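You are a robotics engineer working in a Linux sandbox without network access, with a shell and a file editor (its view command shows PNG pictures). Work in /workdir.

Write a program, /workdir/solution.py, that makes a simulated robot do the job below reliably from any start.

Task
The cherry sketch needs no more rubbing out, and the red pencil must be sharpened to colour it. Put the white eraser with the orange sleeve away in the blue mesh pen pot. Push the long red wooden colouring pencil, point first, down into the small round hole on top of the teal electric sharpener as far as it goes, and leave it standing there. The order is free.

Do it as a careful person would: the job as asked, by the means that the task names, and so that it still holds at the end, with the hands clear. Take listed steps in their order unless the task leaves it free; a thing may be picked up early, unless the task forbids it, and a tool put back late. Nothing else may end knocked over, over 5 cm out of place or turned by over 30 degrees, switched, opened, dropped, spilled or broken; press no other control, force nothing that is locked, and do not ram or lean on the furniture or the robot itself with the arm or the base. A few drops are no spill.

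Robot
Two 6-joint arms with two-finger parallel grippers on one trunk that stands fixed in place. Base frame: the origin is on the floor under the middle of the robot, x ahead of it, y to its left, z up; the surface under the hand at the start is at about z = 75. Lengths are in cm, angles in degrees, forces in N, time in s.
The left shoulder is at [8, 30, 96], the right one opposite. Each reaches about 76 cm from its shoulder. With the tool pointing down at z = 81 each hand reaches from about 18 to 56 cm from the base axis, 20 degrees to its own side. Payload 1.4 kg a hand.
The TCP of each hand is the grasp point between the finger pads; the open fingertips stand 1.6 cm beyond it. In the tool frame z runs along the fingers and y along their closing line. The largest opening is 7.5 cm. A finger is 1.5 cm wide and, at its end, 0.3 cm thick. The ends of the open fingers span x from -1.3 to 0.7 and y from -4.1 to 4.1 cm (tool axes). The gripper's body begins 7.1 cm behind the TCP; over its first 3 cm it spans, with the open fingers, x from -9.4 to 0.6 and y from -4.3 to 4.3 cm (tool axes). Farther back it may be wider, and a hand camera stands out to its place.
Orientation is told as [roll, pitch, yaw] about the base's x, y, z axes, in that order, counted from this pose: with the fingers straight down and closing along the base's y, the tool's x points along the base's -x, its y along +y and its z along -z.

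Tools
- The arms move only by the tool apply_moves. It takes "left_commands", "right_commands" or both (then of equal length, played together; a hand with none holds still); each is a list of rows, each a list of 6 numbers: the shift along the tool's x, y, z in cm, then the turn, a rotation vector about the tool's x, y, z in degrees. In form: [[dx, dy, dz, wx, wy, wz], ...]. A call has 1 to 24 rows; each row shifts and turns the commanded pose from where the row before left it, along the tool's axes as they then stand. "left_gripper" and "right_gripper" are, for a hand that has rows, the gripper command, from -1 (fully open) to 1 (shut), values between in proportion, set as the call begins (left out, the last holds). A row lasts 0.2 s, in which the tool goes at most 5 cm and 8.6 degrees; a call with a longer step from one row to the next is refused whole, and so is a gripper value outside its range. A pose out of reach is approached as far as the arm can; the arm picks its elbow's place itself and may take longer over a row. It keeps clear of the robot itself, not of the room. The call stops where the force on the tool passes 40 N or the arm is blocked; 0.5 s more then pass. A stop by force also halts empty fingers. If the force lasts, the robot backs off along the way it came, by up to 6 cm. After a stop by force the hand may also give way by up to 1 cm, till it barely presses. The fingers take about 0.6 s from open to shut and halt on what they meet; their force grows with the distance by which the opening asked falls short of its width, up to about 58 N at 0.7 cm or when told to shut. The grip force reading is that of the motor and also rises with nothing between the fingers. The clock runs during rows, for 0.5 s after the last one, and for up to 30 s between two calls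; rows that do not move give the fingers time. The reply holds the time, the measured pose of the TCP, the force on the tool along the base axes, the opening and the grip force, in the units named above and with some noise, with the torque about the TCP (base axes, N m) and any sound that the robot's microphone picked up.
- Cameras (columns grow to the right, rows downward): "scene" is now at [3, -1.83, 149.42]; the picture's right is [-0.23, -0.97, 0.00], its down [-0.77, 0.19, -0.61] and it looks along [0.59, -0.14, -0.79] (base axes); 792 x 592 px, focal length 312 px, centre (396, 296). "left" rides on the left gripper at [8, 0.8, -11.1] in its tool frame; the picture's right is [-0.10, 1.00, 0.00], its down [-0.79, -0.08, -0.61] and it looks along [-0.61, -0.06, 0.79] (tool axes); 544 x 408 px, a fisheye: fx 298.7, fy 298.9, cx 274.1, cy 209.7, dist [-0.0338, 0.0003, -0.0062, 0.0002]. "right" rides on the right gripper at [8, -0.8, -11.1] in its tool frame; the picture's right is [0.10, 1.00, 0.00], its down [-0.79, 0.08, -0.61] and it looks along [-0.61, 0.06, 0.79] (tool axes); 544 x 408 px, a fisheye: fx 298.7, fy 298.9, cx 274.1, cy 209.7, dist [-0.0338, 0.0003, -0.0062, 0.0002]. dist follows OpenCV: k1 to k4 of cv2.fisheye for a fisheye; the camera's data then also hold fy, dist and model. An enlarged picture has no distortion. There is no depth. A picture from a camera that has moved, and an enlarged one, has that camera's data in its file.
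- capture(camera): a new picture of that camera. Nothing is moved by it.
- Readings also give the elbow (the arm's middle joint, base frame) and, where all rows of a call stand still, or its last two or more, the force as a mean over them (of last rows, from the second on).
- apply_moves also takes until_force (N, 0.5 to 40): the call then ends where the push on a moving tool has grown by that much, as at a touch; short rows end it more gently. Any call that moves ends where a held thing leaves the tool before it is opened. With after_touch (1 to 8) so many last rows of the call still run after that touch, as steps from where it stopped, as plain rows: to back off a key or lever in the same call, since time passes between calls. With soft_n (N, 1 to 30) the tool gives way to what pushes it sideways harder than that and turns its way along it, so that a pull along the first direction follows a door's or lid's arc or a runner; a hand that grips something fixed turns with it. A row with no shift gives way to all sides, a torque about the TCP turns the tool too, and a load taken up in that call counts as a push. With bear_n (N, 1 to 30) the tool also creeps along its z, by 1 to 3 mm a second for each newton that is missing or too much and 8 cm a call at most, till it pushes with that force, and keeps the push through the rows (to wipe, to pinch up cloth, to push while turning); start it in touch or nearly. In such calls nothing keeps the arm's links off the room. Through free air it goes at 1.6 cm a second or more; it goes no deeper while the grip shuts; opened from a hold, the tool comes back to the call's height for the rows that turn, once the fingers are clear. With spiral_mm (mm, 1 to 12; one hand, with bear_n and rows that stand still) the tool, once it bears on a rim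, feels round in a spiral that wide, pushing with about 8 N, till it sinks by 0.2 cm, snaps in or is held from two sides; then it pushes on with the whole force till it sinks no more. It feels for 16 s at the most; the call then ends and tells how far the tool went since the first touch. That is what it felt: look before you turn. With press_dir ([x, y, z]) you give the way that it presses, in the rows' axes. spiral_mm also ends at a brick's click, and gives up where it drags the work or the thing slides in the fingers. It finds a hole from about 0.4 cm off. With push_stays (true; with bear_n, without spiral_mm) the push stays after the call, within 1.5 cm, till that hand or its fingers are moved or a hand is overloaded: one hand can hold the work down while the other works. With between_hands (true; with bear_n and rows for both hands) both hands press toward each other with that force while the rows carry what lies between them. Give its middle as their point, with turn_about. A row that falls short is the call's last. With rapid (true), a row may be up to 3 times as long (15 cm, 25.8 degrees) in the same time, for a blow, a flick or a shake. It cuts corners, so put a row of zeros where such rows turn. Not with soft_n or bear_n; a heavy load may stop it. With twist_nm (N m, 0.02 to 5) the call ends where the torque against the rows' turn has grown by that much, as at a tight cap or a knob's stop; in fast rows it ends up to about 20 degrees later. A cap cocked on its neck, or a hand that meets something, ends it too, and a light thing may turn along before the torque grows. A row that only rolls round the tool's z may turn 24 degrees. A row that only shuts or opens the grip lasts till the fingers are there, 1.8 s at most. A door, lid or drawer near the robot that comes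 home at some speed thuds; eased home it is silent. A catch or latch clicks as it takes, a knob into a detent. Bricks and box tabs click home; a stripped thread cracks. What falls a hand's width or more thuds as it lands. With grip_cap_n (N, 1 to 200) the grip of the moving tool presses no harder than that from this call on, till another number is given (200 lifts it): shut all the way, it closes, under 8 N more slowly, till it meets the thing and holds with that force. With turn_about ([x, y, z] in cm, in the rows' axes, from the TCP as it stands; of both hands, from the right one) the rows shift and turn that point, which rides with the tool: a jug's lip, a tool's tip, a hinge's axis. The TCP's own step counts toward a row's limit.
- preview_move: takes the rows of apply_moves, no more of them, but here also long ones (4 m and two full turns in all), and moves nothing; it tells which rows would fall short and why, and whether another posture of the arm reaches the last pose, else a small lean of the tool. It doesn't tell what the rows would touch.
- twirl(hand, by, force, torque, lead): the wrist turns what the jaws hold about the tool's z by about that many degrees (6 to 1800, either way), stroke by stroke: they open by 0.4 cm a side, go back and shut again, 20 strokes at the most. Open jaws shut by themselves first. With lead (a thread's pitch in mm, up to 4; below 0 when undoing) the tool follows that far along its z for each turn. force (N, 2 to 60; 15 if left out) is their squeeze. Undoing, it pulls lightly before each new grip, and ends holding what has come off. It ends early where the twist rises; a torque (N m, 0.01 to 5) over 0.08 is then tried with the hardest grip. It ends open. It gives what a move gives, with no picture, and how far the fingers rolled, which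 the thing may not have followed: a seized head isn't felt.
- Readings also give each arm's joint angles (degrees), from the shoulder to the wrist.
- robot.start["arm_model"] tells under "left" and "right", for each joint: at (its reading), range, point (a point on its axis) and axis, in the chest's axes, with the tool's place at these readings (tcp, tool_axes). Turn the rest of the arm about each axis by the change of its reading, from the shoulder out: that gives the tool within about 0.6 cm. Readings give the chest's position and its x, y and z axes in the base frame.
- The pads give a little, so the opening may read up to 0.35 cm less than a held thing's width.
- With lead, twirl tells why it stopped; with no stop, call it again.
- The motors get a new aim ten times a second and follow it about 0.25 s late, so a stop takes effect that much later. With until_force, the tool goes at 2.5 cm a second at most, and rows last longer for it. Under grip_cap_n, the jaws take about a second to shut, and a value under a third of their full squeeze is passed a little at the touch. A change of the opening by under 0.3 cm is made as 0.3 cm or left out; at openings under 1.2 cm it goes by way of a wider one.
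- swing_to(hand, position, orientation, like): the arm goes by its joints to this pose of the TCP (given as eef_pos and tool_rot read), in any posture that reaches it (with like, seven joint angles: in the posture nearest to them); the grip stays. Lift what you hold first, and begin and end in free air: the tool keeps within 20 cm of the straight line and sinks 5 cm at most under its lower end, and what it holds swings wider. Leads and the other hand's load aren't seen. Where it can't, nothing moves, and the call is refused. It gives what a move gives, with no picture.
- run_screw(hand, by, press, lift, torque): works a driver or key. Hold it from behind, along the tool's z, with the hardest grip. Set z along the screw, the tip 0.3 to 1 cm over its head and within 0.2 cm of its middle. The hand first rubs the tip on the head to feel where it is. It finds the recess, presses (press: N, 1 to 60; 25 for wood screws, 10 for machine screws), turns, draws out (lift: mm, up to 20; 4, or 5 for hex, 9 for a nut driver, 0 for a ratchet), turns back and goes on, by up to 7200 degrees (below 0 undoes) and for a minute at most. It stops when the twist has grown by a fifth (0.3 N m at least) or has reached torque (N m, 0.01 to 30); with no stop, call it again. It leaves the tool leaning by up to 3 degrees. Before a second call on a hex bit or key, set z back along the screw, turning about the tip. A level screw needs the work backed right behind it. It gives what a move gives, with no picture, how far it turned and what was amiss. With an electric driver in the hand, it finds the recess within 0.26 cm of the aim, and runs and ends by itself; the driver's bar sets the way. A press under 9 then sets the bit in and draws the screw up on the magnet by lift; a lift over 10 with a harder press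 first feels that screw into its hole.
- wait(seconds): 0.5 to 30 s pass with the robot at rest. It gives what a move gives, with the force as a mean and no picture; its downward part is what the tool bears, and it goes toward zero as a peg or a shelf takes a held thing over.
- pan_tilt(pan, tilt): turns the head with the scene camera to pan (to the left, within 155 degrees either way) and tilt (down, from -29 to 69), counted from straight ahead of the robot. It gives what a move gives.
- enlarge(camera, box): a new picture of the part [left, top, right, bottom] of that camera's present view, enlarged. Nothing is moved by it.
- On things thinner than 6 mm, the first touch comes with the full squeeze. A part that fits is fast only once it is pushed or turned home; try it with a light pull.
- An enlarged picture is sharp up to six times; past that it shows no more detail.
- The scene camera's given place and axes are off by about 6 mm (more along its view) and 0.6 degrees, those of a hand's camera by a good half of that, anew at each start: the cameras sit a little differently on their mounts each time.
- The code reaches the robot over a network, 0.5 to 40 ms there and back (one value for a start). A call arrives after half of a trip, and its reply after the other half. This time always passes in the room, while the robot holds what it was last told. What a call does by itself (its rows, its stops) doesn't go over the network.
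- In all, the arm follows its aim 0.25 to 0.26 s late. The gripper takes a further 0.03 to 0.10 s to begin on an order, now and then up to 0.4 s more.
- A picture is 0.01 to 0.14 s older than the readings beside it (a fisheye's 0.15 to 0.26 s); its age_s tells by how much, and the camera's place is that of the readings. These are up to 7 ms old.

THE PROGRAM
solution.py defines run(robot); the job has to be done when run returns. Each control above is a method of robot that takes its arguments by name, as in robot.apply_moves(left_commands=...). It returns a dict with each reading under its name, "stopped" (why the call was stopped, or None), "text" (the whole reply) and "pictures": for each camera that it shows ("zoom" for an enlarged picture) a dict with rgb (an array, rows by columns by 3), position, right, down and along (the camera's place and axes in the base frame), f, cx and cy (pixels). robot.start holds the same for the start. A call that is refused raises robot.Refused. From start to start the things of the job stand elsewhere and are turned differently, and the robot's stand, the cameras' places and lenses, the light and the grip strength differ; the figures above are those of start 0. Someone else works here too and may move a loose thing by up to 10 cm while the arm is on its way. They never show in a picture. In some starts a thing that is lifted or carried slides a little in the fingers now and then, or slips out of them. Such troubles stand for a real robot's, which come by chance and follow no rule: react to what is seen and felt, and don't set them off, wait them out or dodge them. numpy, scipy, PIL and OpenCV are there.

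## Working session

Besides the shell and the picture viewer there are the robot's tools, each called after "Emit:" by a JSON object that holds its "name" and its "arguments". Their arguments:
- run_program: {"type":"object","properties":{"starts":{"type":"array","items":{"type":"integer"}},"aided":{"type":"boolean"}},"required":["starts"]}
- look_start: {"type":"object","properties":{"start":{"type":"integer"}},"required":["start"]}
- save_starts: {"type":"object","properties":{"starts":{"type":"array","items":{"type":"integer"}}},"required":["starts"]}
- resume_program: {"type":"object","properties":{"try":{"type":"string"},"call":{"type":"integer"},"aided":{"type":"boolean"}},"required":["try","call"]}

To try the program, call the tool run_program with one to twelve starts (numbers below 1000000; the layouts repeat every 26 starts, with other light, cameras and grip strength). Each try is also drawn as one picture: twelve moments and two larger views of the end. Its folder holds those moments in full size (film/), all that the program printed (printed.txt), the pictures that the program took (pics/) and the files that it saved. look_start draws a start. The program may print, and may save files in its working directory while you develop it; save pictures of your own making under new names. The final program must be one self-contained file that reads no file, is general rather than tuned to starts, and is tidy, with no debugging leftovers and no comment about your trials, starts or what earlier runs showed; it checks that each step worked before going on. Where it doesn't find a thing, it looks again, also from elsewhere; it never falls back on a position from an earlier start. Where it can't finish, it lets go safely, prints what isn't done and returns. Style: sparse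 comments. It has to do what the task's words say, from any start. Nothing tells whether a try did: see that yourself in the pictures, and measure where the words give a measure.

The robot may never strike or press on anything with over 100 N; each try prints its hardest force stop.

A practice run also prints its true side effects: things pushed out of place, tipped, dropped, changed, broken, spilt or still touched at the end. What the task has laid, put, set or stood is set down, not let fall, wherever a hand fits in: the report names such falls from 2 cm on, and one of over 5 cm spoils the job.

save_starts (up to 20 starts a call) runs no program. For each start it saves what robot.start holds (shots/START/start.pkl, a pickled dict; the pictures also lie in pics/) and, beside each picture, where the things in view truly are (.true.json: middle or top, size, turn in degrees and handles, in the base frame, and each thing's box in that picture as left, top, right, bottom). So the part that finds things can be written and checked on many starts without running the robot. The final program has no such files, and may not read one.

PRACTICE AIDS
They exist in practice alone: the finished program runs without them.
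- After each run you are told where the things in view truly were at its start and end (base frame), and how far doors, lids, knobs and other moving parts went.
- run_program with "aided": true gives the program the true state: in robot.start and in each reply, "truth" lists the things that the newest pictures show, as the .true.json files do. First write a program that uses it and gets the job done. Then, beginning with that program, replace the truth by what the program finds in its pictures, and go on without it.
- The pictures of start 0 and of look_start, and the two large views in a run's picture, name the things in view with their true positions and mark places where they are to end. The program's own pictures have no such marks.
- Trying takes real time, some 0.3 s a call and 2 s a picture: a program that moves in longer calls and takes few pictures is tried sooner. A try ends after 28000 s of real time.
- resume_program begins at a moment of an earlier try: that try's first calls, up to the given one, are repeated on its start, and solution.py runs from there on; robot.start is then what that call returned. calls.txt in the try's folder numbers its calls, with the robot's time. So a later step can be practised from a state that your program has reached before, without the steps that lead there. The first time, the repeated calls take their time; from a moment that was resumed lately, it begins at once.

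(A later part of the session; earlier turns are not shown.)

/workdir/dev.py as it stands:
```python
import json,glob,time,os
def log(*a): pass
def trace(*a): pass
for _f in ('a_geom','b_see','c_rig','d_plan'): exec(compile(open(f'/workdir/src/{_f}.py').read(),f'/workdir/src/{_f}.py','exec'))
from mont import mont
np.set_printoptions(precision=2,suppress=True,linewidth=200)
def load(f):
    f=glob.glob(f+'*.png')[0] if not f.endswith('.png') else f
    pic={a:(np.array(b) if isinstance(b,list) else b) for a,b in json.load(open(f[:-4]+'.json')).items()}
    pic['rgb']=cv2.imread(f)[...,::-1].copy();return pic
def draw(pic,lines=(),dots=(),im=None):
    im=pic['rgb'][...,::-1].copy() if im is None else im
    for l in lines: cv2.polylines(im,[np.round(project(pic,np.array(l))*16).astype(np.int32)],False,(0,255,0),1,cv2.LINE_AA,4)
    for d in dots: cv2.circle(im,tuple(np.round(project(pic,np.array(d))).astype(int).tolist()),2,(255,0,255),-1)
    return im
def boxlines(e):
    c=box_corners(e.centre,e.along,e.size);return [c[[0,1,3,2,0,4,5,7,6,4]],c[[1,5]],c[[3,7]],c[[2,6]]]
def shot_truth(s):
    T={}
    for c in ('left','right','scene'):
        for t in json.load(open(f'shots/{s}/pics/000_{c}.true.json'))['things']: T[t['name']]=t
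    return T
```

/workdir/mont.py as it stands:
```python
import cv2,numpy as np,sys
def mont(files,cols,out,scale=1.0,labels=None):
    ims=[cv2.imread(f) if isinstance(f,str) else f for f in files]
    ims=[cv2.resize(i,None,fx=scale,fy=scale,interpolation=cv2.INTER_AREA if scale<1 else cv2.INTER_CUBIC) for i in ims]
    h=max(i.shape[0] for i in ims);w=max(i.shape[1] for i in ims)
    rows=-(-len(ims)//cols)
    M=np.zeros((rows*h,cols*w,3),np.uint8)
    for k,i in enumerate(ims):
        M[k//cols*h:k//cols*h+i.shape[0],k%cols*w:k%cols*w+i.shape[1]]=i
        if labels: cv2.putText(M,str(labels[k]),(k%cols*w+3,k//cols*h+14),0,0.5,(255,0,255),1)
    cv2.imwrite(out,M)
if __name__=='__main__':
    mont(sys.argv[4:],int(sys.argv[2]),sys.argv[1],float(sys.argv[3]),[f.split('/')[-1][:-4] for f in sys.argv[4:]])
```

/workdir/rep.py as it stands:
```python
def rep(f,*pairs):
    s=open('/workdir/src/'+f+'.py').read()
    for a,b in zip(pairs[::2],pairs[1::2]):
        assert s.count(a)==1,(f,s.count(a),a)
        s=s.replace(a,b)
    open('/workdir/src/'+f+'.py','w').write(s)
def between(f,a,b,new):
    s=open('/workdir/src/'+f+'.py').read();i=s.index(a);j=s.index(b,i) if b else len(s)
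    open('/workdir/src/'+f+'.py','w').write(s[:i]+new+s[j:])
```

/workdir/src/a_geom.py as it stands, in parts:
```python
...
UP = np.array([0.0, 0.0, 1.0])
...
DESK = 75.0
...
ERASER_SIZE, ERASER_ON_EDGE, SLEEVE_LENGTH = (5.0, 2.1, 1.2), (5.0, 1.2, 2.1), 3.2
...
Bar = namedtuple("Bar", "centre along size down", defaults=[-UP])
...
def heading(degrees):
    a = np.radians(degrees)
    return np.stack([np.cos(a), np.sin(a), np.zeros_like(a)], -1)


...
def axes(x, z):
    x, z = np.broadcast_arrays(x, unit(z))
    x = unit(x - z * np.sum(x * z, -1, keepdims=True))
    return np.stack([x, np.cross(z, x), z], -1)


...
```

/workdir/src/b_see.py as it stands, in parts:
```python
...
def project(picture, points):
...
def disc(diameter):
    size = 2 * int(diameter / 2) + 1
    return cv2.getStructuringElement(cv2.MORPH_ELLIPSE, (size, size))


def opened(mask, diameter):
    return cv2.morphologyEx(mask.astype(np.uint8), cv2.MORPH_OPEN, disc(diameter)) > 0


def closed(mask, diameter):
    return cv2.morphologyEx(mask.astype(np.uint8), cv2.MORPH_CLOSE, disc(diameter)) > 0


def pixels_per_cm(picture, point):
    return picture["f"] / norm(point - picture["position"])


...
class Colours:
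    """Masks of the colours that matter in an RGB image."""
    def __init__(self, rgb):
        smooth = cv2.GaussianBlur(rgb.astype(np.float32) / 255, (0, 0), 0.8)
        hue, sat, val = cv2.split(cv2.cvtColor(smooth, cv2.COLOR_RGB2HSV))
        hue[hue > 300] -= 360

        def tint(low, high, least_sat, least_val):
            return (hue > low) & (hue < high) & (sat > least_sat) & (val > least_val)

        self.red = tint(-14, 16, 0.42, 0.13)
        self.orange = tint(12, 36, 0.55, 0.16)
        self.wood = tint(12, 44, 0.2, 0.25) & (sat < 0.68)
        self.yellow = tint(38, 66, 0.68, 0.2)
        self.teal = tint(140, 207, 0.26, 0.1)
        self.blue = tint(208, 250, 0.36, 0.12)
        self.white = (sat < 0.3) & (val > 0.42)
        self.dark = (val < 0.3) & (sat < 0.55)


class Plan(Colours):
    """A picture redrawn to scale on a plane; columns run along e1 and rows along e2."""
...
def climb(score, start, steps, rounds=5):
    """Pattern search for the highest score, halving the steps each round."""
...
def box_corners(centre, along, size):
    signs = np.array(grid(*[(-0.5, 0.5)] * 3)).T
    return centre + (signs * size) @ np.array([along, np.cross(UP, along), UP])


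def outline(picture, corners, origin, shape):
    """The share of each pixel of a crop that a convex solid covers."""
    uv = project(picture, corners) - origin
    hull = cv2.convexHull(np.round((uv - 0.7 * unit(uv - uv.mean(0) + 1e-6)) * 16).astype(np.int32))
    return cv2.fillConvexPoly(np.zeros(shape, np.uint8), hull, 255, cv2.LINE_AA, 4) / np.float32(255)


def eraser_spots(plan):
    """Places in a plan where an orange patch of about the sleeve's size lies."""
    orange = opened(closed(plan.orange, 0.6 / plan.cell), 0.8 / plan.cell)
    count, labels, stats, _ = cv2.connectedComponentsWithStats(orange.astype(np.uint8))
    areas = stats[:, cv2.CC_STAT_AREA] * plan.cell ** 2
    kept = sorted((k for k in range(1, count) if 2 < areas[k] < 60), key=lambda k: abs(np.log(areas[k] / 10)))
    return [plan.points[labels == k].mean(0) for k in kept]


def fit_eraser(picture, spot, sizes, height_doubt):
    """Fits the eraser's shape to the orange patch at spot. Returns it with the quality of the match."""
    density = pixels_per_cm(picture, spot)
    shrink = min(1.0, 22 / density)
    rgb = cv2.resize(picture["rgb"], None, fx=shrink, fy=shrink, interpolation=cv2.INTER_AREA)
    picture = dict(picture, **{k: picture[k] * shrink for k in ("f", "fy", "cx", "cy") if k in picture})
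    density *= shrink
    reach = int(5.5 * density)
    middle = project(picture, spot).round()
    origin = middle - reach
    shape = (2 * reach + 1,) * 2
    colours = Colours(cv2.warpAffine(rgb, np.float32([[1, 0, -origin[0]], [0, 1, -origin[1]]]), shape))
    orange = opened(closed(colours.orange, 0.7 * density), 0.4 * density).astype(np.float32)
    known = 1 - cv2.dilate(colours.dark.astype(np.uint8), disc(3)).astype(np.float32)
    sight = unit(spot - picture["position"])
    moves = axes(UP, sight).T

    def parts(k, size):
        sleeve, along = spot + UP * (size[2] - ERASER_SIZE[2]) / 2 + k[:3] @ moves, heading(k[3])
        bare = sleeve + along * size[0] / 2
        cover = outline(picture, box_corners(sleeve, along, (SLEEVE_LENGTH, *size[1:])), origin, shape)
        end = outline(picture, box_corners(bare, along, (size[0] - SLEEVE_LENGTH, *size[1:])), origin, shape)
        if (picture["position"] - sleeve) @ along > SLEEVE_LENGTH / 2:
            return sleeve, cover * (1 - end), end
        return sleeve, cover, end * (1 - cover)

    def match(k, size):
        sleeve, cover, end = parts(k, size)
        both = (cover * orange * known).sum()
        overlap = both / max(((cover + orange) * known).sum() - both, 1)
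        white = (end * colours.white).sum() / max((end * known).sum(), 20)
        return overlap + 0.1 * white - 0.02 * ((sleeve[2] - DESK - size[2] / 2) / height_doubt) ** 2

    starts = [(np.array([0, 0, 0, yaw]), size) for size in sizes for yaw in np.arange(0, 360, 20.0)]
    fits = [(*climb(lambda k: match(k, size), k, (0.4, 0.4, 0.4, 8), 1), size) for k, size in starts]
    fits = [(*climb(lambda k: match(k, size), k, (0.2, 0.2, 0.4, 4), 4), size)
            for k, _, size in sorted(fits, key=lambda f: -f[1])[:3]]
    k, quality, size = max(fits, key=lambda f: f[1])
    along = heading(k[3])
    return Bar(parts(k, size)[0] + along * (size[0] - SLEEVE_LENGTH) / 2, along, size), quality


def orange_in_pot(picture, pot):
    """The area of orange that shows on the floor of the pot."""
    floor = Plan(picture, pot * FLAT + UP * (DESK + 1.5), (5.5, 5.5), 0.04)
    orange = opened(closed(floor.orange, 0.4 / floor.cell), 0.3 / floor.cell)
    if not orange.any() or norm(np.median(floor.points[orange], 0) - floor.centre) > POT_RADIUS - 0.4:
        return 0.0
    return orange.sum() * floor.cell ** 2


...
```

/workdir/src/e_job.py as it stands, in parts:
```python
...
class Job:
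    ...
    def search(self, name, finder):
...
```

```bash
cd /workdir && sed -n 127,140p runs/008_start41/log.txt | sed 's/  */ /g' | cut -c1-220; n=$(grep -n 'lower' runs/008_start43/log.txt | sed -n 2p | cut -d: -f1); sed -n "$((n-9)),$((n+3))p" runs/008_start43/log.txt | sed 's/  */ /g' | cut -c1-220; python3 -c "
import cv2,json
for f in ['runs/008_start43/pics/008_zoom']: print(cv2.imread(f+'.png').shape, open(f+'.json').read()[:600])"; sed -n 1,12p runs/008_start43/calls.txt | cut -c1-150
```

```text
 mv l 171.80 at [59.16 28.44 97.62] err [-0.06 0.07 -0.46] 0.80 F [4.5, 1.1, -0.1] w 0.67 true [59.1, 28.6, 96.8] -31.0 179 inhand [-0.89 0.09 -0.29]
 upright [58.84 28.04 86.80] [3.03 -0.67 149.22] [4.07 0.55 149.47] 0.34 ([59.35 29.43 89.64 59.28 29.57 97.08] 0.65 7.40 [1.00 0.00])
 upright [60.37 31.01 86.80] [46.11 -3.31 102.85] [46.96 -2.46 102.81] 3.03 ([59.43 29.26 89.67 59.38 29.28 97.07] 0.75 7.35 [1.00 0.00])
align [0.09 0.23 1.06] [-0.00 -0.02 -1.00] 1.40
 mv l 173.40 at [59.10 28.39 96.38] err [-0.12 0.02 -0.10] 0.40 F [2.3, 0.8, 0.0] w 0.67 true [59.1, 28.6, 95.6] -31.0 179 inhand [-0.92 0.16 -0.31]
 mv l 174.70 at [59.16 28.27 95.46] err [-0.06 -0.10 0.58] 0.50 F [1.0, 0.9, 1.4] w 0.67 true [59.2, 28.5, 94.7] -32.0 179 inhand [-0.95 0.2 -0.31]
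 mv l 176.10 at [59.04 28.27 94.34] err [-0.18 -0.10 1.06] 0.50 F [0.1, 0.8, 4.1] w 0.67 true [59.0, 28.4, 93.6] -32.0 178 inhand [-0.96 0.07 -0.32]
 mv l 177.20 at [59.27 28.14 94.34] err [0.05 -0.23 2.04] 1.80 F [0.2, 1.7, 6.4] w 0.67 true [59.2, 28.3, 93.7] -32.0 177 inhand [-1.02 0.07 -0.43]
 mv l 178.40 at [59.64 27.99 94.37] err [0.42 -0.38 3.05] 3.70 F [-1.9, 0.8, 7.5] w 0.63 true [59.6, 28.1, 93.8] -33.0 175 inhand [-1.1 0.04 -0.43]
 mv l 179.70 at [58.89 28.27 94.52] err [-0.33 -0.10 -0.25] 0.60 F [-3.2, -0.8, -1.8] w 0.63 true [58.8, 28.5, 93.8] -32.0 179 inhand [-0.92 0.13 -0.41]
 lower: off 1.76
 mv l 182.10 at [59.13 28.31 100.81] err [-0.09 -0.06 -0.96] 1.10 F [-0.2, -0.1, -1.7] w 0.63 true [59.1, 28.5, 100.0] -32.0 179 inhand [-0.9 0.14 -0.29]
TROUBLE the pencil did not go into the hole
 mv r 186.70 at [36.71 -46.33 93.96] err [0.11 -0.06 -0.05] 0.60 F [5.3, -2.8, 1.1] w 7.51 
align [0.03 -0.01 0.89] [0.05 0.01 -1.00] 2.91
 mv l 179.10 at [57.14 16.66 97.22] err [-0.07 -0.20 0.19] 0.40 F [-0.9, -1.5, 2.3] w 0.37 ['stops so far: 1'] true [56.1, 18.0, 95.6] -67.0 177 inhand [ 0.65 -0.23 -1.09]
 mv l 180.40 at [57.19 16.70 95.70] err [-0.02 -0.16 0.27] 0.40 F [-0.1, 0.3, 0.7] w 0.37 ['stops so far: 1'] true [56.2, 18.1, 94.1] -66.0 177 inhand [ 0.65 -0.16 -1.13]
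 mv l 181.80 at [57.33 16.54 95.21] err [0.12 -0.32 1.31] 1.40 F [1.7, 1.3, 5.0] w 0.37 ['stops so far: 1'] true [56.3, 18.1, 93.6] -64.0 177 inhand [ 0.73 -0.13 -1.31]
 mv l 182.90 at [57.25 16.37 93.77] err [0.04 -0.49 0.91] 1.70 F [-3.9, -0.2, 0.5] w 0.34 ['stops so far: 1'] true [56.2, 18.0, 92.1] -62.0 178 inhand [ 0.82 -0.12 -1.34]
 mv l 184.10 at [57.32 16.41 93.28] err [0.11 -0.45 1.12] 1.40 F [1.1, 1.3, 3.6] w 0.34 ['stops so far: 1'] true [56.2, 18.0, 91.6] -62.0 178 inhand [ 0.83 -0.19 -1.33]
 mv l 185.20 at [57.42 16.34 93.25] err [0.21 -0.52 1.79] 1.80 F [3.2, 0.4, 6.4] w 0.34 ['stops so far: 1'] true [56.3, 18.0, 91.6] -61.0 178 inhand [ 0.84 -0.15 -1.41]
 mv l 186.60 at [57.60 16.07 93.18] err [0.39 -0.79 3.04] 3.50 F [0.4, 0.6, 9.2] w 0.34 ['stops so far: 1'] true [56.4, 17.7, 91.6] -60.0 177 inhand [ 0.76 -0.26 -1.53]
 mv l 187.70 at [57.44 16.05 93.31] err [0.23 -0.81 0.74] 2.90 F [-4.3, -1.5, -2.5] w 0.34 ['stops so far: 1'] true [56.3, 17.6, 91.7] -61.0 175 inhand [ 0.74 -0.28 -1.39]
 lower: off -0.26
 mv l 189.50 at [57.00 16.43 92.62] err [-0.21 -0.43 0.05] 0.60 F [-4.8, -0.6, -0.9] w 5.02 ['stops so far: 1'] 
 mv l 192.00 at [53.45 23.65 92.66] err [0.24 -0.14 -0.91] 1.10 F [4.7, -0.1, 0.9] w 5.02 ['stops so far: 1'] 
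 mv l 196.00 at [36.83 46.11 93.56] err [0.23 -0.16 -0.45] 0.70 F [3.6, 1.1, 1.0] w 5.02 ['stops so far: 1'] 
(592, 792, 3) {"position": [3.04, -0.67, 149.23], "right": [-0.0873, -0.9962, 0.0], "down": [-0.8054, 0.0706, -0.5885], "along": [0.5863, -0.0514, -0.8085], "f": 665.2, "cx": 382.0, "cy": 280.2, "age_s": 0.118}
1 1.8 s apply_moves
2 4.0 s apply_moves
3 5.8 s apply_moves
4 8.0 s apply_moves
5 9.2 s pan_tilt
6 9.2 s capture
7 9.3 s enlarge
8 10.0 s enlarge
9 10.3 s enlarge
10 11.9 s enlarge
11 16.7 s apply_moves
12 21.6 s apply_moves
```

```bash
cd /workdir && python3 -c "
import json
for t in json.load(open('shots/0/pics/000_scene.true.json'))['things']: print(t)
print({k:v for k,v in json.load(open('shots/0/pics/000_scene.true.json')).items() if k!='things'})" | cut -c1-400; grep -B2 'missed' runs/008_start4[26]/log.txt | grep ' mv' | sed 's/  */ /g' | cut -c1-150 | head -6; grep -n '178.4\|177.2\|176.1\|171.8\|174.7' runs/008_start41/calls.txt
```

```text
{'name': 'eraser', 'centre': [42.8, -6.6, 75.6], 'size': [5.0, 2.1, 1.2], 'yaw': -176.0, 'tilt': 0, 'foot_top_z': [75.0, 76.2], 'box': [374, 333, 386, 353]}
{'name': 'pen pot', 'centre': [40.7, -21.3, 79.9], 'size': [8.0, 8.0, 9.8], 'yaw': 81.0, 'tilt': 0, 'foot_top_z': [75.0, 84.8], 'box': [420, 307, 455, 353]}
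{'name': 'blunt colouring pencil', 'centre': [48.4, 3.0, 75.4], 'size': [0.8, 0.7, 17.1], 'yaw': -90.0, 'tilt': 90, 'foot_top_z': [75.0, 75.7], 'box': [337, 307, 347, 360]}
{'name': "sharpener's mouth", 'top': [55.4, 16.0, 83.0], 'size': [1.0, 1.0], 'yaw': 149.0}
{'name': 'electric pencil sharpener', 'centre': [54.5, 14.5, 80.9], 'size': [8.4, 11.0, 11.8], 'yaw': 149.0, 'tilt': 0, 'foot_top_z': [75.0, 86.7], 'box': [265, 290, 323, 340]}
{'name': 'shavings tray', 'centre': [56.1, 17.2, 77.7], 'size': [6.9, 8.3, 3.8], 'yaw': 149.0, 'tilt': 0, 'foot_top_z': [75.8, 79.6]}
{'name': 'felt pen cap', 'centre': [66.1, -20.1, 75.6], 'size': [1.3, 1.3, 4.4], 'yaw': -3.0, 'tilt': 90, 'foot_top_z': [75.0, 76.3], 'box': [400, 268, 415, 274]}
{'name': 'wine felt pen cap', 'centre': [67.5, -20.3, 75.6], 'size': [1.3, 1.3, 4.4], 'yaw': 87.0, 'tilt': 90, 'foot_top_z': [75.0, 76.3], 'box': [400, 265, 414, 269]}
{'name': 'felt pen cap', 'centre': [68.9, -20.2, 75.6], 'size': [1.3, 1.3, 4.4], 'yaw': -3.0, 'tilt': 90, 'foot_top_z': [75.0, 76.3], 'box': [399, 262, 413, 266]}
{'name': 'felt pen', 'centre': [66.4, -14.4, 75.6], 'size': [1.3, 1.3, 13.9], 'yaw': -3.0, 'tilt': 90, 'foot_top_z': [75.0, 76.3], 'box': [368, 270, 401, 278]}
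{'name': 'felt pen cap', 'centre': [70.2, -20.1, 75.6], 'size': [1.3, 1.3, 4.4], 'yaw': -3.0, 'tilt': 90, 'foot_top_z': [74.7, 76.6], 'box': [397, 259, 411, 263]}
{'name': 'wine felt pen', 'centre': [67.8, -14.5, 75.6], 'size': [1.3, 1.3, 13.9], 'yaw': 87.0, 'tilt': 90, 'foot_top_z': [75.0, 76.3], 'box': [367, 266, 400, 274]}
{'name': 'felt pen cap', 'centre': [71.8, -20.3, 75.6], 'size': [1.3, 1.3, 4.4], 'yaw': -3.0, 'tilt': 90, 'foot_top_z': [75.0, 76.3], 'box': [397, 255, 411, 260]}
{'name': 'felt pen', 'centre': [69.2, -14.4, 75.6], 'size': [1.3, 1.3, 13.9], 'yaw': -3.0, 'tilt': 90, 'foot_top_z': [75.0, 76.3], 'box': [366, 263, 399, 271]}
{'name': 'pencil sketch of cherries', 'centre': [73.5, 23.5, 75.0], 'corners': [[84.5, 16.9, 75.0], [83.5, 31.6, 75.0], [62.5, 30.1, 75.0], [63.5, 15.4, 75.0]], 'top_z': 75.0, 'own_corners': [[62.5, 30.1, 75.0], [63.5, 15.4, 75.0], [84.5, 16.9, 75.0], [83.5, 31.6, 75.0]], 'lies_open': 1.0, 'box': [242, 251, 294, 311]}
{'name': 'lime felt pen cap', 'centre': [73.1, -20.4, 75.6], 'size': [1.3, 1.3, 4.4], 'yaw': -4.0, 'tilt': 90, 'foot_top_z': [75.0, 76.3], 'box': [396, 253, 410, 257]}
{'time_s': 0.0}
runs/008_start42/log.txt- mv r 30.40 at [56.95 -1.16 77.70] err [0.19 -0.24 -0.12] 0.10 F [0.5, -0.1, 0.7] w 0.00 
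runs/008_start42/log.txt- mv r 32.10 at [57.14 -1.46 78.01] err [0.38 -0.54 0.19] 0.70 F [-0.9, -0.9, -0.1] w 5.47 
runs/008_start46/log.txt- mv r 147.40 at [48.95 4.82 78.57] err [0.41 0.19 0.68] 1.20 F [0.0, 0.1, 1.1] w 0.00 
runs/008_start46/log.txt- mv r 148.90 at [48.66 4.65 78.33] err [0.12 0.02 0.44] 0.50 F [-4.4, -5.0, 0.7] w 3.60 
92:92 171.8 s apply_moves
93:93 171.8 s enlarge
96:96 174.7 s apply_moves
97:97 176.1 s apply_moves
98:98 177.2 s apply_moves
99:99 178.4 s apply_moves
```

```bash
cd /workdir && cat src/a_geom.py > solution.py && cat >> solution.py <<'E'
def run(robot):
    def show(rep):
        t=[t for t in rep.get('truth',[]) if t['name'].startswith('blunt') or t['name'].startswith('electric')]
        print(rep['clock'],rep['left_eef_pos'],rep['left_tool_rot'],rep['left_force'],rep['left_gripper_width'],rep['stopped'],[(x['centre'],x['tilt']) for x in t])
        print([l for l in rep['text'].split('\n') if not l.startswith(('left','right','chest','head pan','clock'))])
    rep=robot.start;show(rep)
    r=Rotation.from_euler("xyz", rep["left_tool_rot"], degrees=True).as_matrix() @ np.diag([-1.0, 1, -1])
    rep=robot.apply_moves(left_commands=[[0]*6]*3,bear_n=10,spiral_mm=6,press_dir=(r.T@-UP).round(3).tolist());show(rep)
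    rep=robot.wait(seconds=0.5);show(rep)
    rep=robot.apply_moves(left_commands=[[0]*6]*3,left_gripper=-0.3);show(rep)
E
```

```text
(no output)
```

Emit:
{"name": "resume_program", "arguments": {"try": "008_start41", "call": 97, "aided": true}}

```text
start 41: the program ran to its end; ended at 184 s after 3 calls; force stops 0; side effects: none; picture: runs/009_start41/film.png
truly, at the start (base frame, cm): eraser middle [51.5, -0.1, 75.6], turned -128.0 degrees; pen pot middle [48.1, -27.8, 79.9], turned -82.0 degrees; blunt colouring pencil middle [53.4, 8.0, 75.4], turned -90.0 degrees; sharpener's mouth top [59.0, 28.2, 83.0], turned -22.0 degrees; electric pencil sharpener middle [59.7, 29.9, 80.9], turned -22.0 degrees; shavings tray middle [58.5, 27.0, 77.7], turned -22.0 degrees; felt pen cap middle [71.1, -15.1, 75.6], turned -3.0 degrees; wine felt pen cap middle [72.5, -15.3, 75.6], turned 87.0 degrees; felt pen cap middle [73.9, -15.2, 75.6], turned -3.0 degrees; felt pen cap middle [75.2, -15.1, 75.6], turned -3.0 degrees; felt pen middle [71.4, -9.4, 75.6], turned -3.0 degrees; pencil sketch of cherries middle [78.5, 28.5, 75.0], its own corners [[67.5, 35.1, 75.0], [68.5, 20.4, 75.0], [89.5, 21.9, 75.0], [88.5, 36.6, 75.0]], 100% lying open; wine felt pen middle [72.8, -9.5, 75.6], turned 87.0 degrees; felt pen cap middle [76.8, -15.3, 75.6], turned -3.0 degrees; left table drawer middle [63.7, 5.0, 65.5], slid to 0.0 (shut 0.0, open 32.0); felt pen middle [74.2, -9.4, 75.6], turned -3.0 degrees
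truly, at the end (base frame, cm): eraser middle [51.5, -0.1, 75.6], turned -128.0 degrees; pen pot middle [48.1, -27.8, 79.9], turned -82.0 degrees; blunt colouring pencil middle [58.6, 28.5, 91.6], turned -37.0 degrees; sharpener's mouth top [59.0, 28.2, 83.0], turned -22.0 degrees; electric pencil sharpener middle [59.7, 29.9, 80.9], turned -22.0 degrees; shavings tray middle [58.5, 27.0, 77.7], turned -22.0 degrees; pencil sketch of cherries middle [78.5, 28.5, 75.0], its own corners [[67.5, 35.1, 75.0], [68.5, 20.4, 75.0], [89.5, 21.8, 75.0], [88.5, 36.6, 75.0]], 100% lying open; dot-to-dot sheet middle [78.0, 10.0, 75.0], its own corners [[67.9, 17.9, 75.0], [67.1, 3.2, 75.0], [88.1, 2.1, 75.0], [88.9, 16.8, 75.0]], 100% lying open; ruler middle [84.0, 43.5, 75.1], turned -2.0 degrees; left table drawer middle [63.7, 5.0, 65.5], slid to 0.0 (shut 0.0, open 32.0); felt pen middle [71.4, -9.4, 75.6], turned -3.0 degrees; wine felt pen middle [72.8, -9.5, 75.6], turned 87.0 degrees; pencil middle [91.9, 20.7, 75.4], turned 4.0 degrees; felt pen middle [74.2, -9.4, 75.6], turned -3.0 degrees; felt pen middle [75.6, -9.4, 75.6], turned -3.0 degrees; felt pen middle [77.1, -9.5, 75.6], turned -3.0 degrees
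truly, parts that move: left table drawer slides from 0 (shut) to 320 (open) mm: 0 at the start, 0 to 0 on the way, 0 at the end
176.1 [59.04, 28.24, 94.35] [0.4, -55.4, -40.4] [0.1, 0.2, 3.8] 0.67 None [([59.0, 28.4, 93.6], 178), ([59.7, 29.9, 80.9], 0)]
[]
181.7 [58.73, 28.3, 92.33] [1.6, -58.8, -42.3] [0.5, -0.5, 1.3] 0.63 stopped in row 3 (left hand): it sank and bears again, or is held from two sides; the commanded pose is now the measured one [([58.7, 28.5, 91.6], 176), ([59.7, 29.9, 80.9], 0)]
['the left tool went since the first touch: [-0.43, 0.1, -2.02]', 'stopped in row 3 (left hand): it sank and bears again, or is held from two sides; the commanded pose is now the measured one']
182.7 [58.74, 28.3, 92.34] [1.6, -58.8, -42.4] [-0.2, 0.6, -0.8] 0.63 None [([58.7, 28.5, 91.6], 176), ([59.7, 29.9, 80.9], 0)]
[]
184.2 [58.63, 28.31, 92.18] [1.3, -58.4, -42.1] [-2.7, -0.3, -0.5] 4.88 None [([58.6, 28.5, 91.6], 175), ([59.7, 29.9, 80.9], 0)]
[]
```

```bash
cd /workdir && sed -n 28,38p runs/008_start43/log.txt | sed 's/  */ /g' | cut -c1-200; echo; sed -n 1,42p runs/008_start45/log.txt | grep -v 'search\|front\|orange' | sed 's/  */ /g' | cut -c1-170; grep 'search pen pot' runs/008_start46/log.txt | cut -c1-80 | uniq; grep -n 'search pen pot\|^grasp\|TROUBLE' runs/008_start46/log.txt | head -8 | cut -c1-100
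```

```text
grasp right 9.60 [64.44 -8.94 77.22] 46.68 5.50 6.00
 mv r 41.70 at [64.82 -9.19 84.33] err [0.38 -0.25 1.11] 1.60 F [-6.5, -0.3, 2.3] w 5.49 
 mv r 42.60 at [63.93 -9.05 82.43] err [-0.14 -0.37 0.31] 0.50 F [-2.2, -1.9, 0.5] w 5.49 
 mv r 43.60 at [64.77 -8.86 83.11] err [0.19 -0.29 0.20] 0.60 F [10.5, 1.6, 0.9] w 5.49 
 sight eraser [64.51 -12.62 75.54]@90 0.66
TROUBLE the eraser has been moved
 mv r 46.80 at [63.86 -8.96 86.74] err [-0.72 -0.39 -2.17] 2.90 F [6.3, 1.6, -1.9] w 5.49 
 mv r 51.90 at [36.35 -45.83 92.97] err [0.00 0.00 0.00] 0.00 F [-3.0, 1.2, -3.7] w 5.49 stopped in row 20 (right hand): the arm was blocked; the commanded pose is now the measured one ['stops so far:
TROUBLE the right arm was stopped: stopped in row 20 (right hand): the arm was blocked; the commanded pose is now the measured one
 mv r 53.40 at [36.29 -45.84 93.90] err [-0.31 0.43 -0.11] 0.90 F [-2.9, 1.3, -2.6] w 5.49 ['stops so far: 1'] 
front 40.85

 mv l 1.80 at [39.78 29.69 93.95] err [-0.11 -0.03 -0.58] 0.90 F [0.4, -0.4, -2.0] w 7.50 
 mv l 4.00 at [36.71 46.06 93.81] err [0.11 -0.21 -0.20] 0.90 F [3.5, 2.2, 0.6] w 7.50 
 mv r 5.80 at [39.24 -29.97 93.82] err [-0.12 0.01 -0.62] 1.00 F [2.1, -0.2, -1.0] w 7.50 
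 mv r 8.20 at [36.63 -46.19 93.88] err [0.03 0.08 -0.13] 0.50 F [3.8, -1.2, 1.9] w 7.50 
 eraser? [53.50 -1.40 75.60] [54.36 -1.27 76.02]@-1 edge 0.37
 eraser? [70.83 -24.44 75.60] [70.87 -25.81 75.60]@-76 0.28
 eraser? [49.01 -10.37 75.60] [47.64 -10.68 75.59]@172 1.04
 mv r 18.90 at [36.60 -46.18 93.86] err [0.00 0.09 -0.15] 0.50 F [3.1, -1.5, 0.7] w 5.51 
grasp right 1.34 [47.36 -10.64 76.69] 10.00 5.50 6.00
 mv r 22.30 at [47.50 -10.51 83.55] err [0.14 0.13 0.86] 0.70 F [-1.0, -0.4, 1.5] w 5.51 
 sight eraser [47.57 -11.96 75.42]@172 0.91
grasp right 1.47 [47.29 -11.93 76.69] 10.00 5.50 3.00
 mv r 25.40 at [47.52 -11.84 80.41] err [0.23 0.09 0.72] 0.70 F [0.4, -0.1, 2.3] w 5.51 
 sight eraser [47.70 -12.00 75.41]@174 0.87
 mv r 27.70 at [47.40 -11.94 79.41] err [0.20 0.12 0.72] 0.70 F [-0.7, 0.4, 1.3] w 5.51 
 mv r 29.10 at [47.36 -11.99 77.79] err [0.16 0.07 0.70] 0.80 F [-0.2, 0.2, 2.0] w 5.51 
 mv r 30.20 at [47.36 -11.91 77.04] err [0.16 0.15 0.65] 0.80 F [0.0, -0.1, 1.7] w 5.51 
 mv r 31.30 at [47.38 -11.99 76.46] err [0.18 0.07 0.77] 0.60 F [-1.1, -0.1, 2.9] w 5.51 
 mv r 32.50 at [47.37 -11.97 76.44] err [0.17 0.09 1.45] 0.60 F [-1.7, -0.3, 4.8] w 5.51 
 mv r 33.40 at [47.37 -11.94 76.47] err [0.17 0.12 0.50] 0.70 F [-0.8, -1.4, 2.0] w 5.51 
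 lower: off -0.22
 mv r 35.10 at [47.28 -12.11 76.40] err [0.08 -0.05 0.43] 0.40 F [-0.7, -0.1, 0.3] w 1.79 
 mv r 36.90 at [46.80 -12.30 79.51] err [-0.40 -0.24 -0.96] 1.30 F [-0.6, -0.8, -1.7] w 1.79 true [47.3, -11.7, 78.6] 173.0 2 inhand [-0.2 0.66 -0.16]
 mv r 40.20 at [51.75 -32.12 89.48] err [-0.02 -0.06 0.22] 0.40 F [1.8, -0.7, 1.2] w 1.77 true [52.4, -32.1, 89.1] 179.0 9 inhand [-0.4 0.02 -0.54]
pot [52.22 -32.06 84.84] [59.60 -36.51 82.90] 1.34 [51.77 -32.06 82.70] 20.00
 mv r 42.20 at [58.76 -36.08 87.78] err [-0.27 0.33 0.35] 1.00 F [-3.3, 0.8, 0.2] w 1.77 true [59.4, -36.2, 87.5] 169.0 14 inhand [-0.39 -0.02 -0.6 ]
 mv r 43.10 at [58.97 -36.54 87.33] err [-0.33 0.19 0.25] 0.50 F [-7.8, 1.8, -1.0] w 1.77 true [59.6, -36.6, 87.1] 169.0 14 inhand [-0.39 0.05 -0.65]
pot [59.60 -36.51 82.90] [59.46 -36.79 83.79] 1.66 [59.03 -36.41 81.70] 25.00
 mv r 44.30 at [59.36 -36.85 86.99] err [0.13 0.03 0.91] 0.70 F [0.4, 0.5, 1.4] w 1.77 true [60.0, -36.9, 86.8] 169.0 15 inhand [-0.41 0.06 -0.67]
 mv r 45.40 at [58.99 -36.78 85.68] err [0.09 -0.02 0.60] 0.30 F [1.0, 0.3, 0.3] w 1.77 true [59.6, -36.9, 85.4] 169.0 14 inhand [-0.36 -0.01 -0.6 ]
 mv r 46.60 at [58.97 -36.70 84.79] err [0.13 -0.00 0.71] 0.40 F [0.2, 0.4, 1.7] w 1.77 true [59.6, -36.9, 84.6] 169.0 15 inhand [-0.43 -0.09 -0.67]
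 mv r 47.70 at [58.89 -36.69 83.89] err [0.10 -0.00 0.81] 0.40 F [0.6, 0.0, 1.2] w 1.77 true [59.6, -36.8, 83.7] 169.0 15 inhand [-0.48 0.01 -0.64]
 mv r 48.80 at [58.90 -36.71 82.90] err [0.11 -0.03 0.82] 0.50 F [0.1, -0.7, 1.3] w 1.77 true [59.6, -36.8, 82.7] 169.0 15 inhand [-0.47 0.03 -0.64]
 mv r 49.80 at [58.93 -36.70 82.59] err [0.14 -0.03 0.81] 0.40 F [-0.1, 1.2, 2.1] w 1.77 true [59.6, -36.9, 82.4] 169.0 15 inhand [-0.46 -0.08 -0.65]
 mv r 51.30 at [58.87 -36.73 82.51] err [0.08 -0.06 0.73] 0.30 F [0.5, 0.3, 2.2] w 2.77 
 mv r 53.90 at [58.66 -36.66 89.09] err [-0.13 0.01 -0.97] 1.10 F [8.1, -0.5, -1.5] w 2.77 
 mv r 55.60 at [58.85 -36.59 95.79] err [0.06 0.08 -0.27] 0.50 F [10.2, -1.1, 3.5] w 2.77 
search pen pot [56.00 -6.00 75.00] [49.89 -31.78 84.83]
search pen pot [56.00 -6.00 75.00] [46.16 -37.68 84.80]
search pen pot [56.00 -6.00 75.00] [46.19 -37.69 84.79]
search pen pot [56.00 -6.00 75.00] [46.17 -37.69 84.81]
search pen pot [56.00 -6.00 75.00] [46.16 -37.68 84.80]
search pen pot [56.00 -6.00 75.00] [46.16 -37.70 84.81]
search pen pot [56.00 -6.00 75.00] [46.16 -37.68 84.80]
search pen pot [56.00 -6.00 75.00] [46.17 -37.69 84.81]
7:search pen pot [56.00 -6.00 75.00] [49.89 -31.78 84.83]
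13:grasp right 4.43 [62.06 -12.67 76.64] 40.00 5.50 6.00
16:grasp right 9.53 [63.32 -11.97 76.59] 45.00 5.50 3.00
18:TROUBLE the eraser is no longer where it was
23:search pen pot [56.00 -6.00 75.00] [46.16 -37.68 84.80]
30:grasp right 4.21 [62.01 -12.71 76.64] 40.00 5.50 6.00
33:TROUBLE the eraser is no longer where it was
38:search pen pot [56.00 -6.00 75.00] [46.19 -37.69 84.79]
```

```bash
cd /workdir && cat > p1.py <<'E'
from rep import *
rep('b_see','self.orange = tint(12, 36, 0.55, 0.16)','self.orange = tint(11, 37, 0.5, 0.22)',
'        self.dark = (val < 0.3) & (sat < 0.55)\n','        self.pale = (sat < 0.5) & (val > 0.25)\n        self.dark = val < 0.22\n',
'    orange = opened(closed(plan.orange, 0.6 / plan.cell), 0.8 / plan.cell)\n',
'    orange = opened(closed(plan.orange, 0.7 / plan.cell) & (plan.orange | ~plan.red), 0.6 / plan.cell)\n')
between('b_see','def fit_eraser','def orange_in_pot','''def fit_eraser(picture, spot, sizes, height_doubt):
    """Fits the eraser's shape to the orange patch at spot. Returns it with the quality of the match."""
    density = pixels_per_cm(picture, spot)
    shrink = min(1.0, 20 / density)
    rgb = cv2.resize(picture["rgb"], None, fx=shrink, fy=shrink, interpolation=cv2.INTER_AREA)
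    picture = dict(picture, **{k: picture[k] * shrink for k in ("f", "fy", "cx", "cy") if k in picture})
    density *= shrink
    reach = int(5.5 * density)
    origin = project(picture, spot).round() - reach
    shape = (2 * reach + 1,) * 2
    colours = Colours(cv2.warpAffine(rgb, np.float32([[1, 0, -origin[0]], [0, 1, -origin[1]]]), shape))
    lettered = closed(colours.orange, 0.5 * density) & (colours.orange | ~colours.red)
    orange = opened(lettered, 0.25 * density).astype(np.float32)
    known = 1 - cv2.dilate(opened(colours.dark, 0.3 * density).astype(np.float32), disc(3))
    pale = colours.pale * (1 - orange) * known
    other = known * (1 - orange) - pale
    orange *= known
    moves = axes(UP, spot - picture["position"]).T

    def parts(k, size):
        sleeve, along = spot + UP * (size[2] - ERASER_SIZE[2]) / 2 + k[:3] @ moves, heading(k[3])
        bare = sleeve + along * size[0] / 2
        cover = outline(picture, box_corners(sleeve, along, (SLEEVE_LENGTH, *size[1:])), origin, shape)
        end = outline(picture, box_corners(bare, along, (size[0] - SLEEVE_LENGTH, *size[1:])), origin, shape)
        if (picture["position"] - sleeve) @ along > SLEEVE_LENGTH / 2:
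            return sleeve, cover * (1 - end), end
        return sleeve, cover, end * (1 - cover)

    def match(k, size):
        sleeve, cover, end = parts(k, size)
        hit = np.vdot(cover, orange)
        right = hit + 0.5 * np.vdot(end, pale)
        wrong = orange.sum() - hit + np.vdot(cover, other + 0.25 * pale) + 0.5 * np.vdot(end, other)
        return right / (right + wrong + 1) - 0.02 * ((sleeve[2] - DESK - size[2] / 2) / height_doubt) ** 2

    starts = [(np.array([0, 0, 0, yaw]), size) for size in sizes for yaw in np.arange(0, 360, 20.0)]
    fits = [(*climb(lambda k: match(k, size), k, (0.4, 0.4, 0.8, 8), 1), size) for k, size in starts]
    fits = [(*climb(lambda k: match(k, size), k, (0.2, 0.2, 0.6, 4), 4), size)
            for k, _, size in sorted(fits, key=lambda f: -f[1])[:4]]
    k, quality, size = max(fits, key=lambda f: f[1] + 0.03 * (f[2] == ERASER_SIZE))
    along = heading(k[3])
    return Bar(parts(k, size)[0] + along * (size[0] - SLEEVE_LENGTH) / 2, along, size), quality


''')
E
python3 p1.py && cat > t6.py <<'E'
from dev import *
import re,sys
out=[];lab=[]
cases=[('008_start41','015',(51.6,-.2)),('008_start42','015',(58.3,-.7)),('008_start42','018',(58.3,-.7)),('008_start43','017',(64.9,-7.9)),('008_start43','031',(64.9,-7.9)),('008_start46','015',(62.5,-12.5)),('008_start46','018',(62.5,-12.5)),('008_start45','015',(47.6,-10.7)),('008_start45','018',(47.6,-10.7)),('008_start44','015',None),('008_start44','018',None),('007_start40','015',None)]
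for run,n,c in cases:
    fs=sorted(f for f in glob.glob(f'runs/{run}/pics/*.png') if ('right' in f or 'left' in f) and int(f.split('/')[-1][:3])>=int(n)-2)
    p=load(fs[0])
    if c is None:
        l=[l for l in open(f'runs/{run}/log.txt') if 'sight eraser' in l][0];c=[float(v) for v in re.search(r'\[(.*?)\]',l).group(1).split()[:2]]
    c=np.r_[c,75.6]
    for spot in eraser_spots(Plan(p,c,(8,8),0.08))[:1]:
        t=time.time();e,q=fit_eraser(p,spot,[ERASER_SIZE,ERASER_ON_EDGE],1.2)
        print(run,fs[0][-13:],spot,e.centre,np.degrees(np.arctan2(e.along[1],e.along[0])).round(),e.size[2],round(q,2),round(time.time()-t,1))
        u=project(p,e.centre).astype(int);k=3
        big=dict(p,**{a:p[a]*k for a in ('f','fy','cx','cy')},rgb=cv2.resize(p['rgb'],None,fx=k,fy=k,interpolation=cv2.INTER_CUBIC))
        im=cv2.copyMakeBorder(draw(big,boxlines(e)),200,200,200,200,0)
        out.append(im[u[1]*k+50:u[1]*k+350,u[0]*k+80:u[0]*k+320]);lab.append(run[-2:])
mont(out,6,'v/a.png',1,lab)
E
python3 t6.py
```

```text
008_start41 015_right.png [52.65  1.8  75.6 ] [51.93  0.78 75.38] -126.0 1.2 0.68 1.1
008_start42 015_right.png [58.6  -0.26 75.6 ] [58.18 -0.79 74.68] -136.0 1.2 0.76 0.9
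008_start42 018_right.png [58.96  0.18 75.6 ] [58.67 -0.32 74.75] -136.0 1.2 0.93 1.3
008_start43 017_right.png [ 64.48 -13.17  75.6 ] [64.87 -9.81 73.14] 93.0 1.2 0.84 1.6
008_start43 031_right.png [ 64.41 -12.89  75.6 ] [ 64.38 -15.98  76.8 ] -83.0 2.1 0.92 1.7
008_start46 015_right.png [ 65.67 -13.95  75.6 ] [ 63.93 -12.55  75.92] 134.0 1.2 0.7 1.1
008_start46 018_right.png [ 69.46 -16.23  75.6 ] [ 64.38 -13.12  75.95] 134.0 1.2 0.74 1.5
008_start45 016_right.png [ 48.58 -12.11  75.6 ] [ 48.17 -12.13  74.19] 174.0 1.2 0.89 1.0
008_start45 016_right.png [ 48.58 -12.11  75.6 ] [ 48.17 -12.13  74.19] 174.0 1.2 0.89 1.0
008_start44 017_right.png [50.53 -6.03 75.6 ] [51.21 -7.16 75.57] -60.0 1.2 0.92 0.9
008_start44 017_right.png [50.53 -6.03 75.6 ] [51.21 -7.16 75.57] -60.0 1.2 0.92 0.9Traceback (most recent call last):
  File "/workdir/t6.py", line 9, in <module>
    l=[l for l in open(f'runs/{run}/log.txt') if 'sight eraser' in l][0];c=[float(v) for v in re.search(r'\[(.*?)\]',l).group(1).split()[:2]]
                                                                            ~~~~~^^^
ValueError: could not convert string to float: '54.87,'
```

View /workdir/v/a.png

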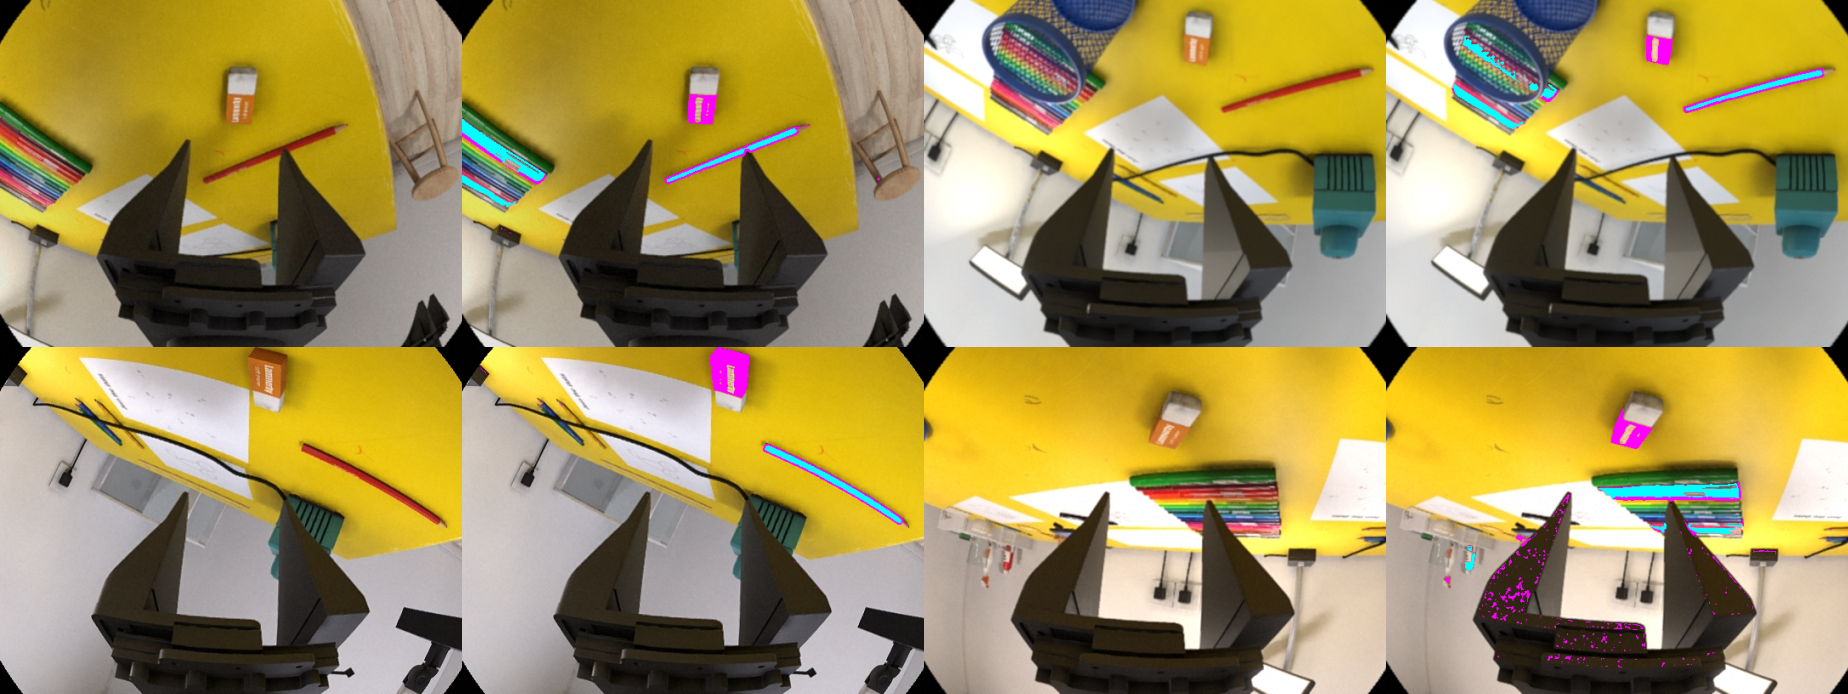

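```bash
cd /workdir && sed -i "s/,('007_start40','015',None)//; s/('008_start45','018'/('008_start45','019'/; s/('008_start44','018'/('008_start44','020'/" t6.py && python3 t6.py | tail -4
```

```text
008_start45 016_right.png [ 48.58 -12.11  75.6 ] [ 48.17 -12.13  74.19] 174.0 1.2 0.89 0.6
008_start45 019_right.png [ 48.73 -12.13  75.6 ] [ 48.48 -12.09  74.17] 174.0 1.2 0.91 0.9
008_start44 017_right.png [50.53 -6.03 75.6 ] [51.21 -7.16 75.57] -60.0 1.2 0.92 0.6
008_start44 019_right.png [50.32 -6.04 75.6 ] [51.07 -7.25 75.65] -60.0 1.2 0.94 0.7
```

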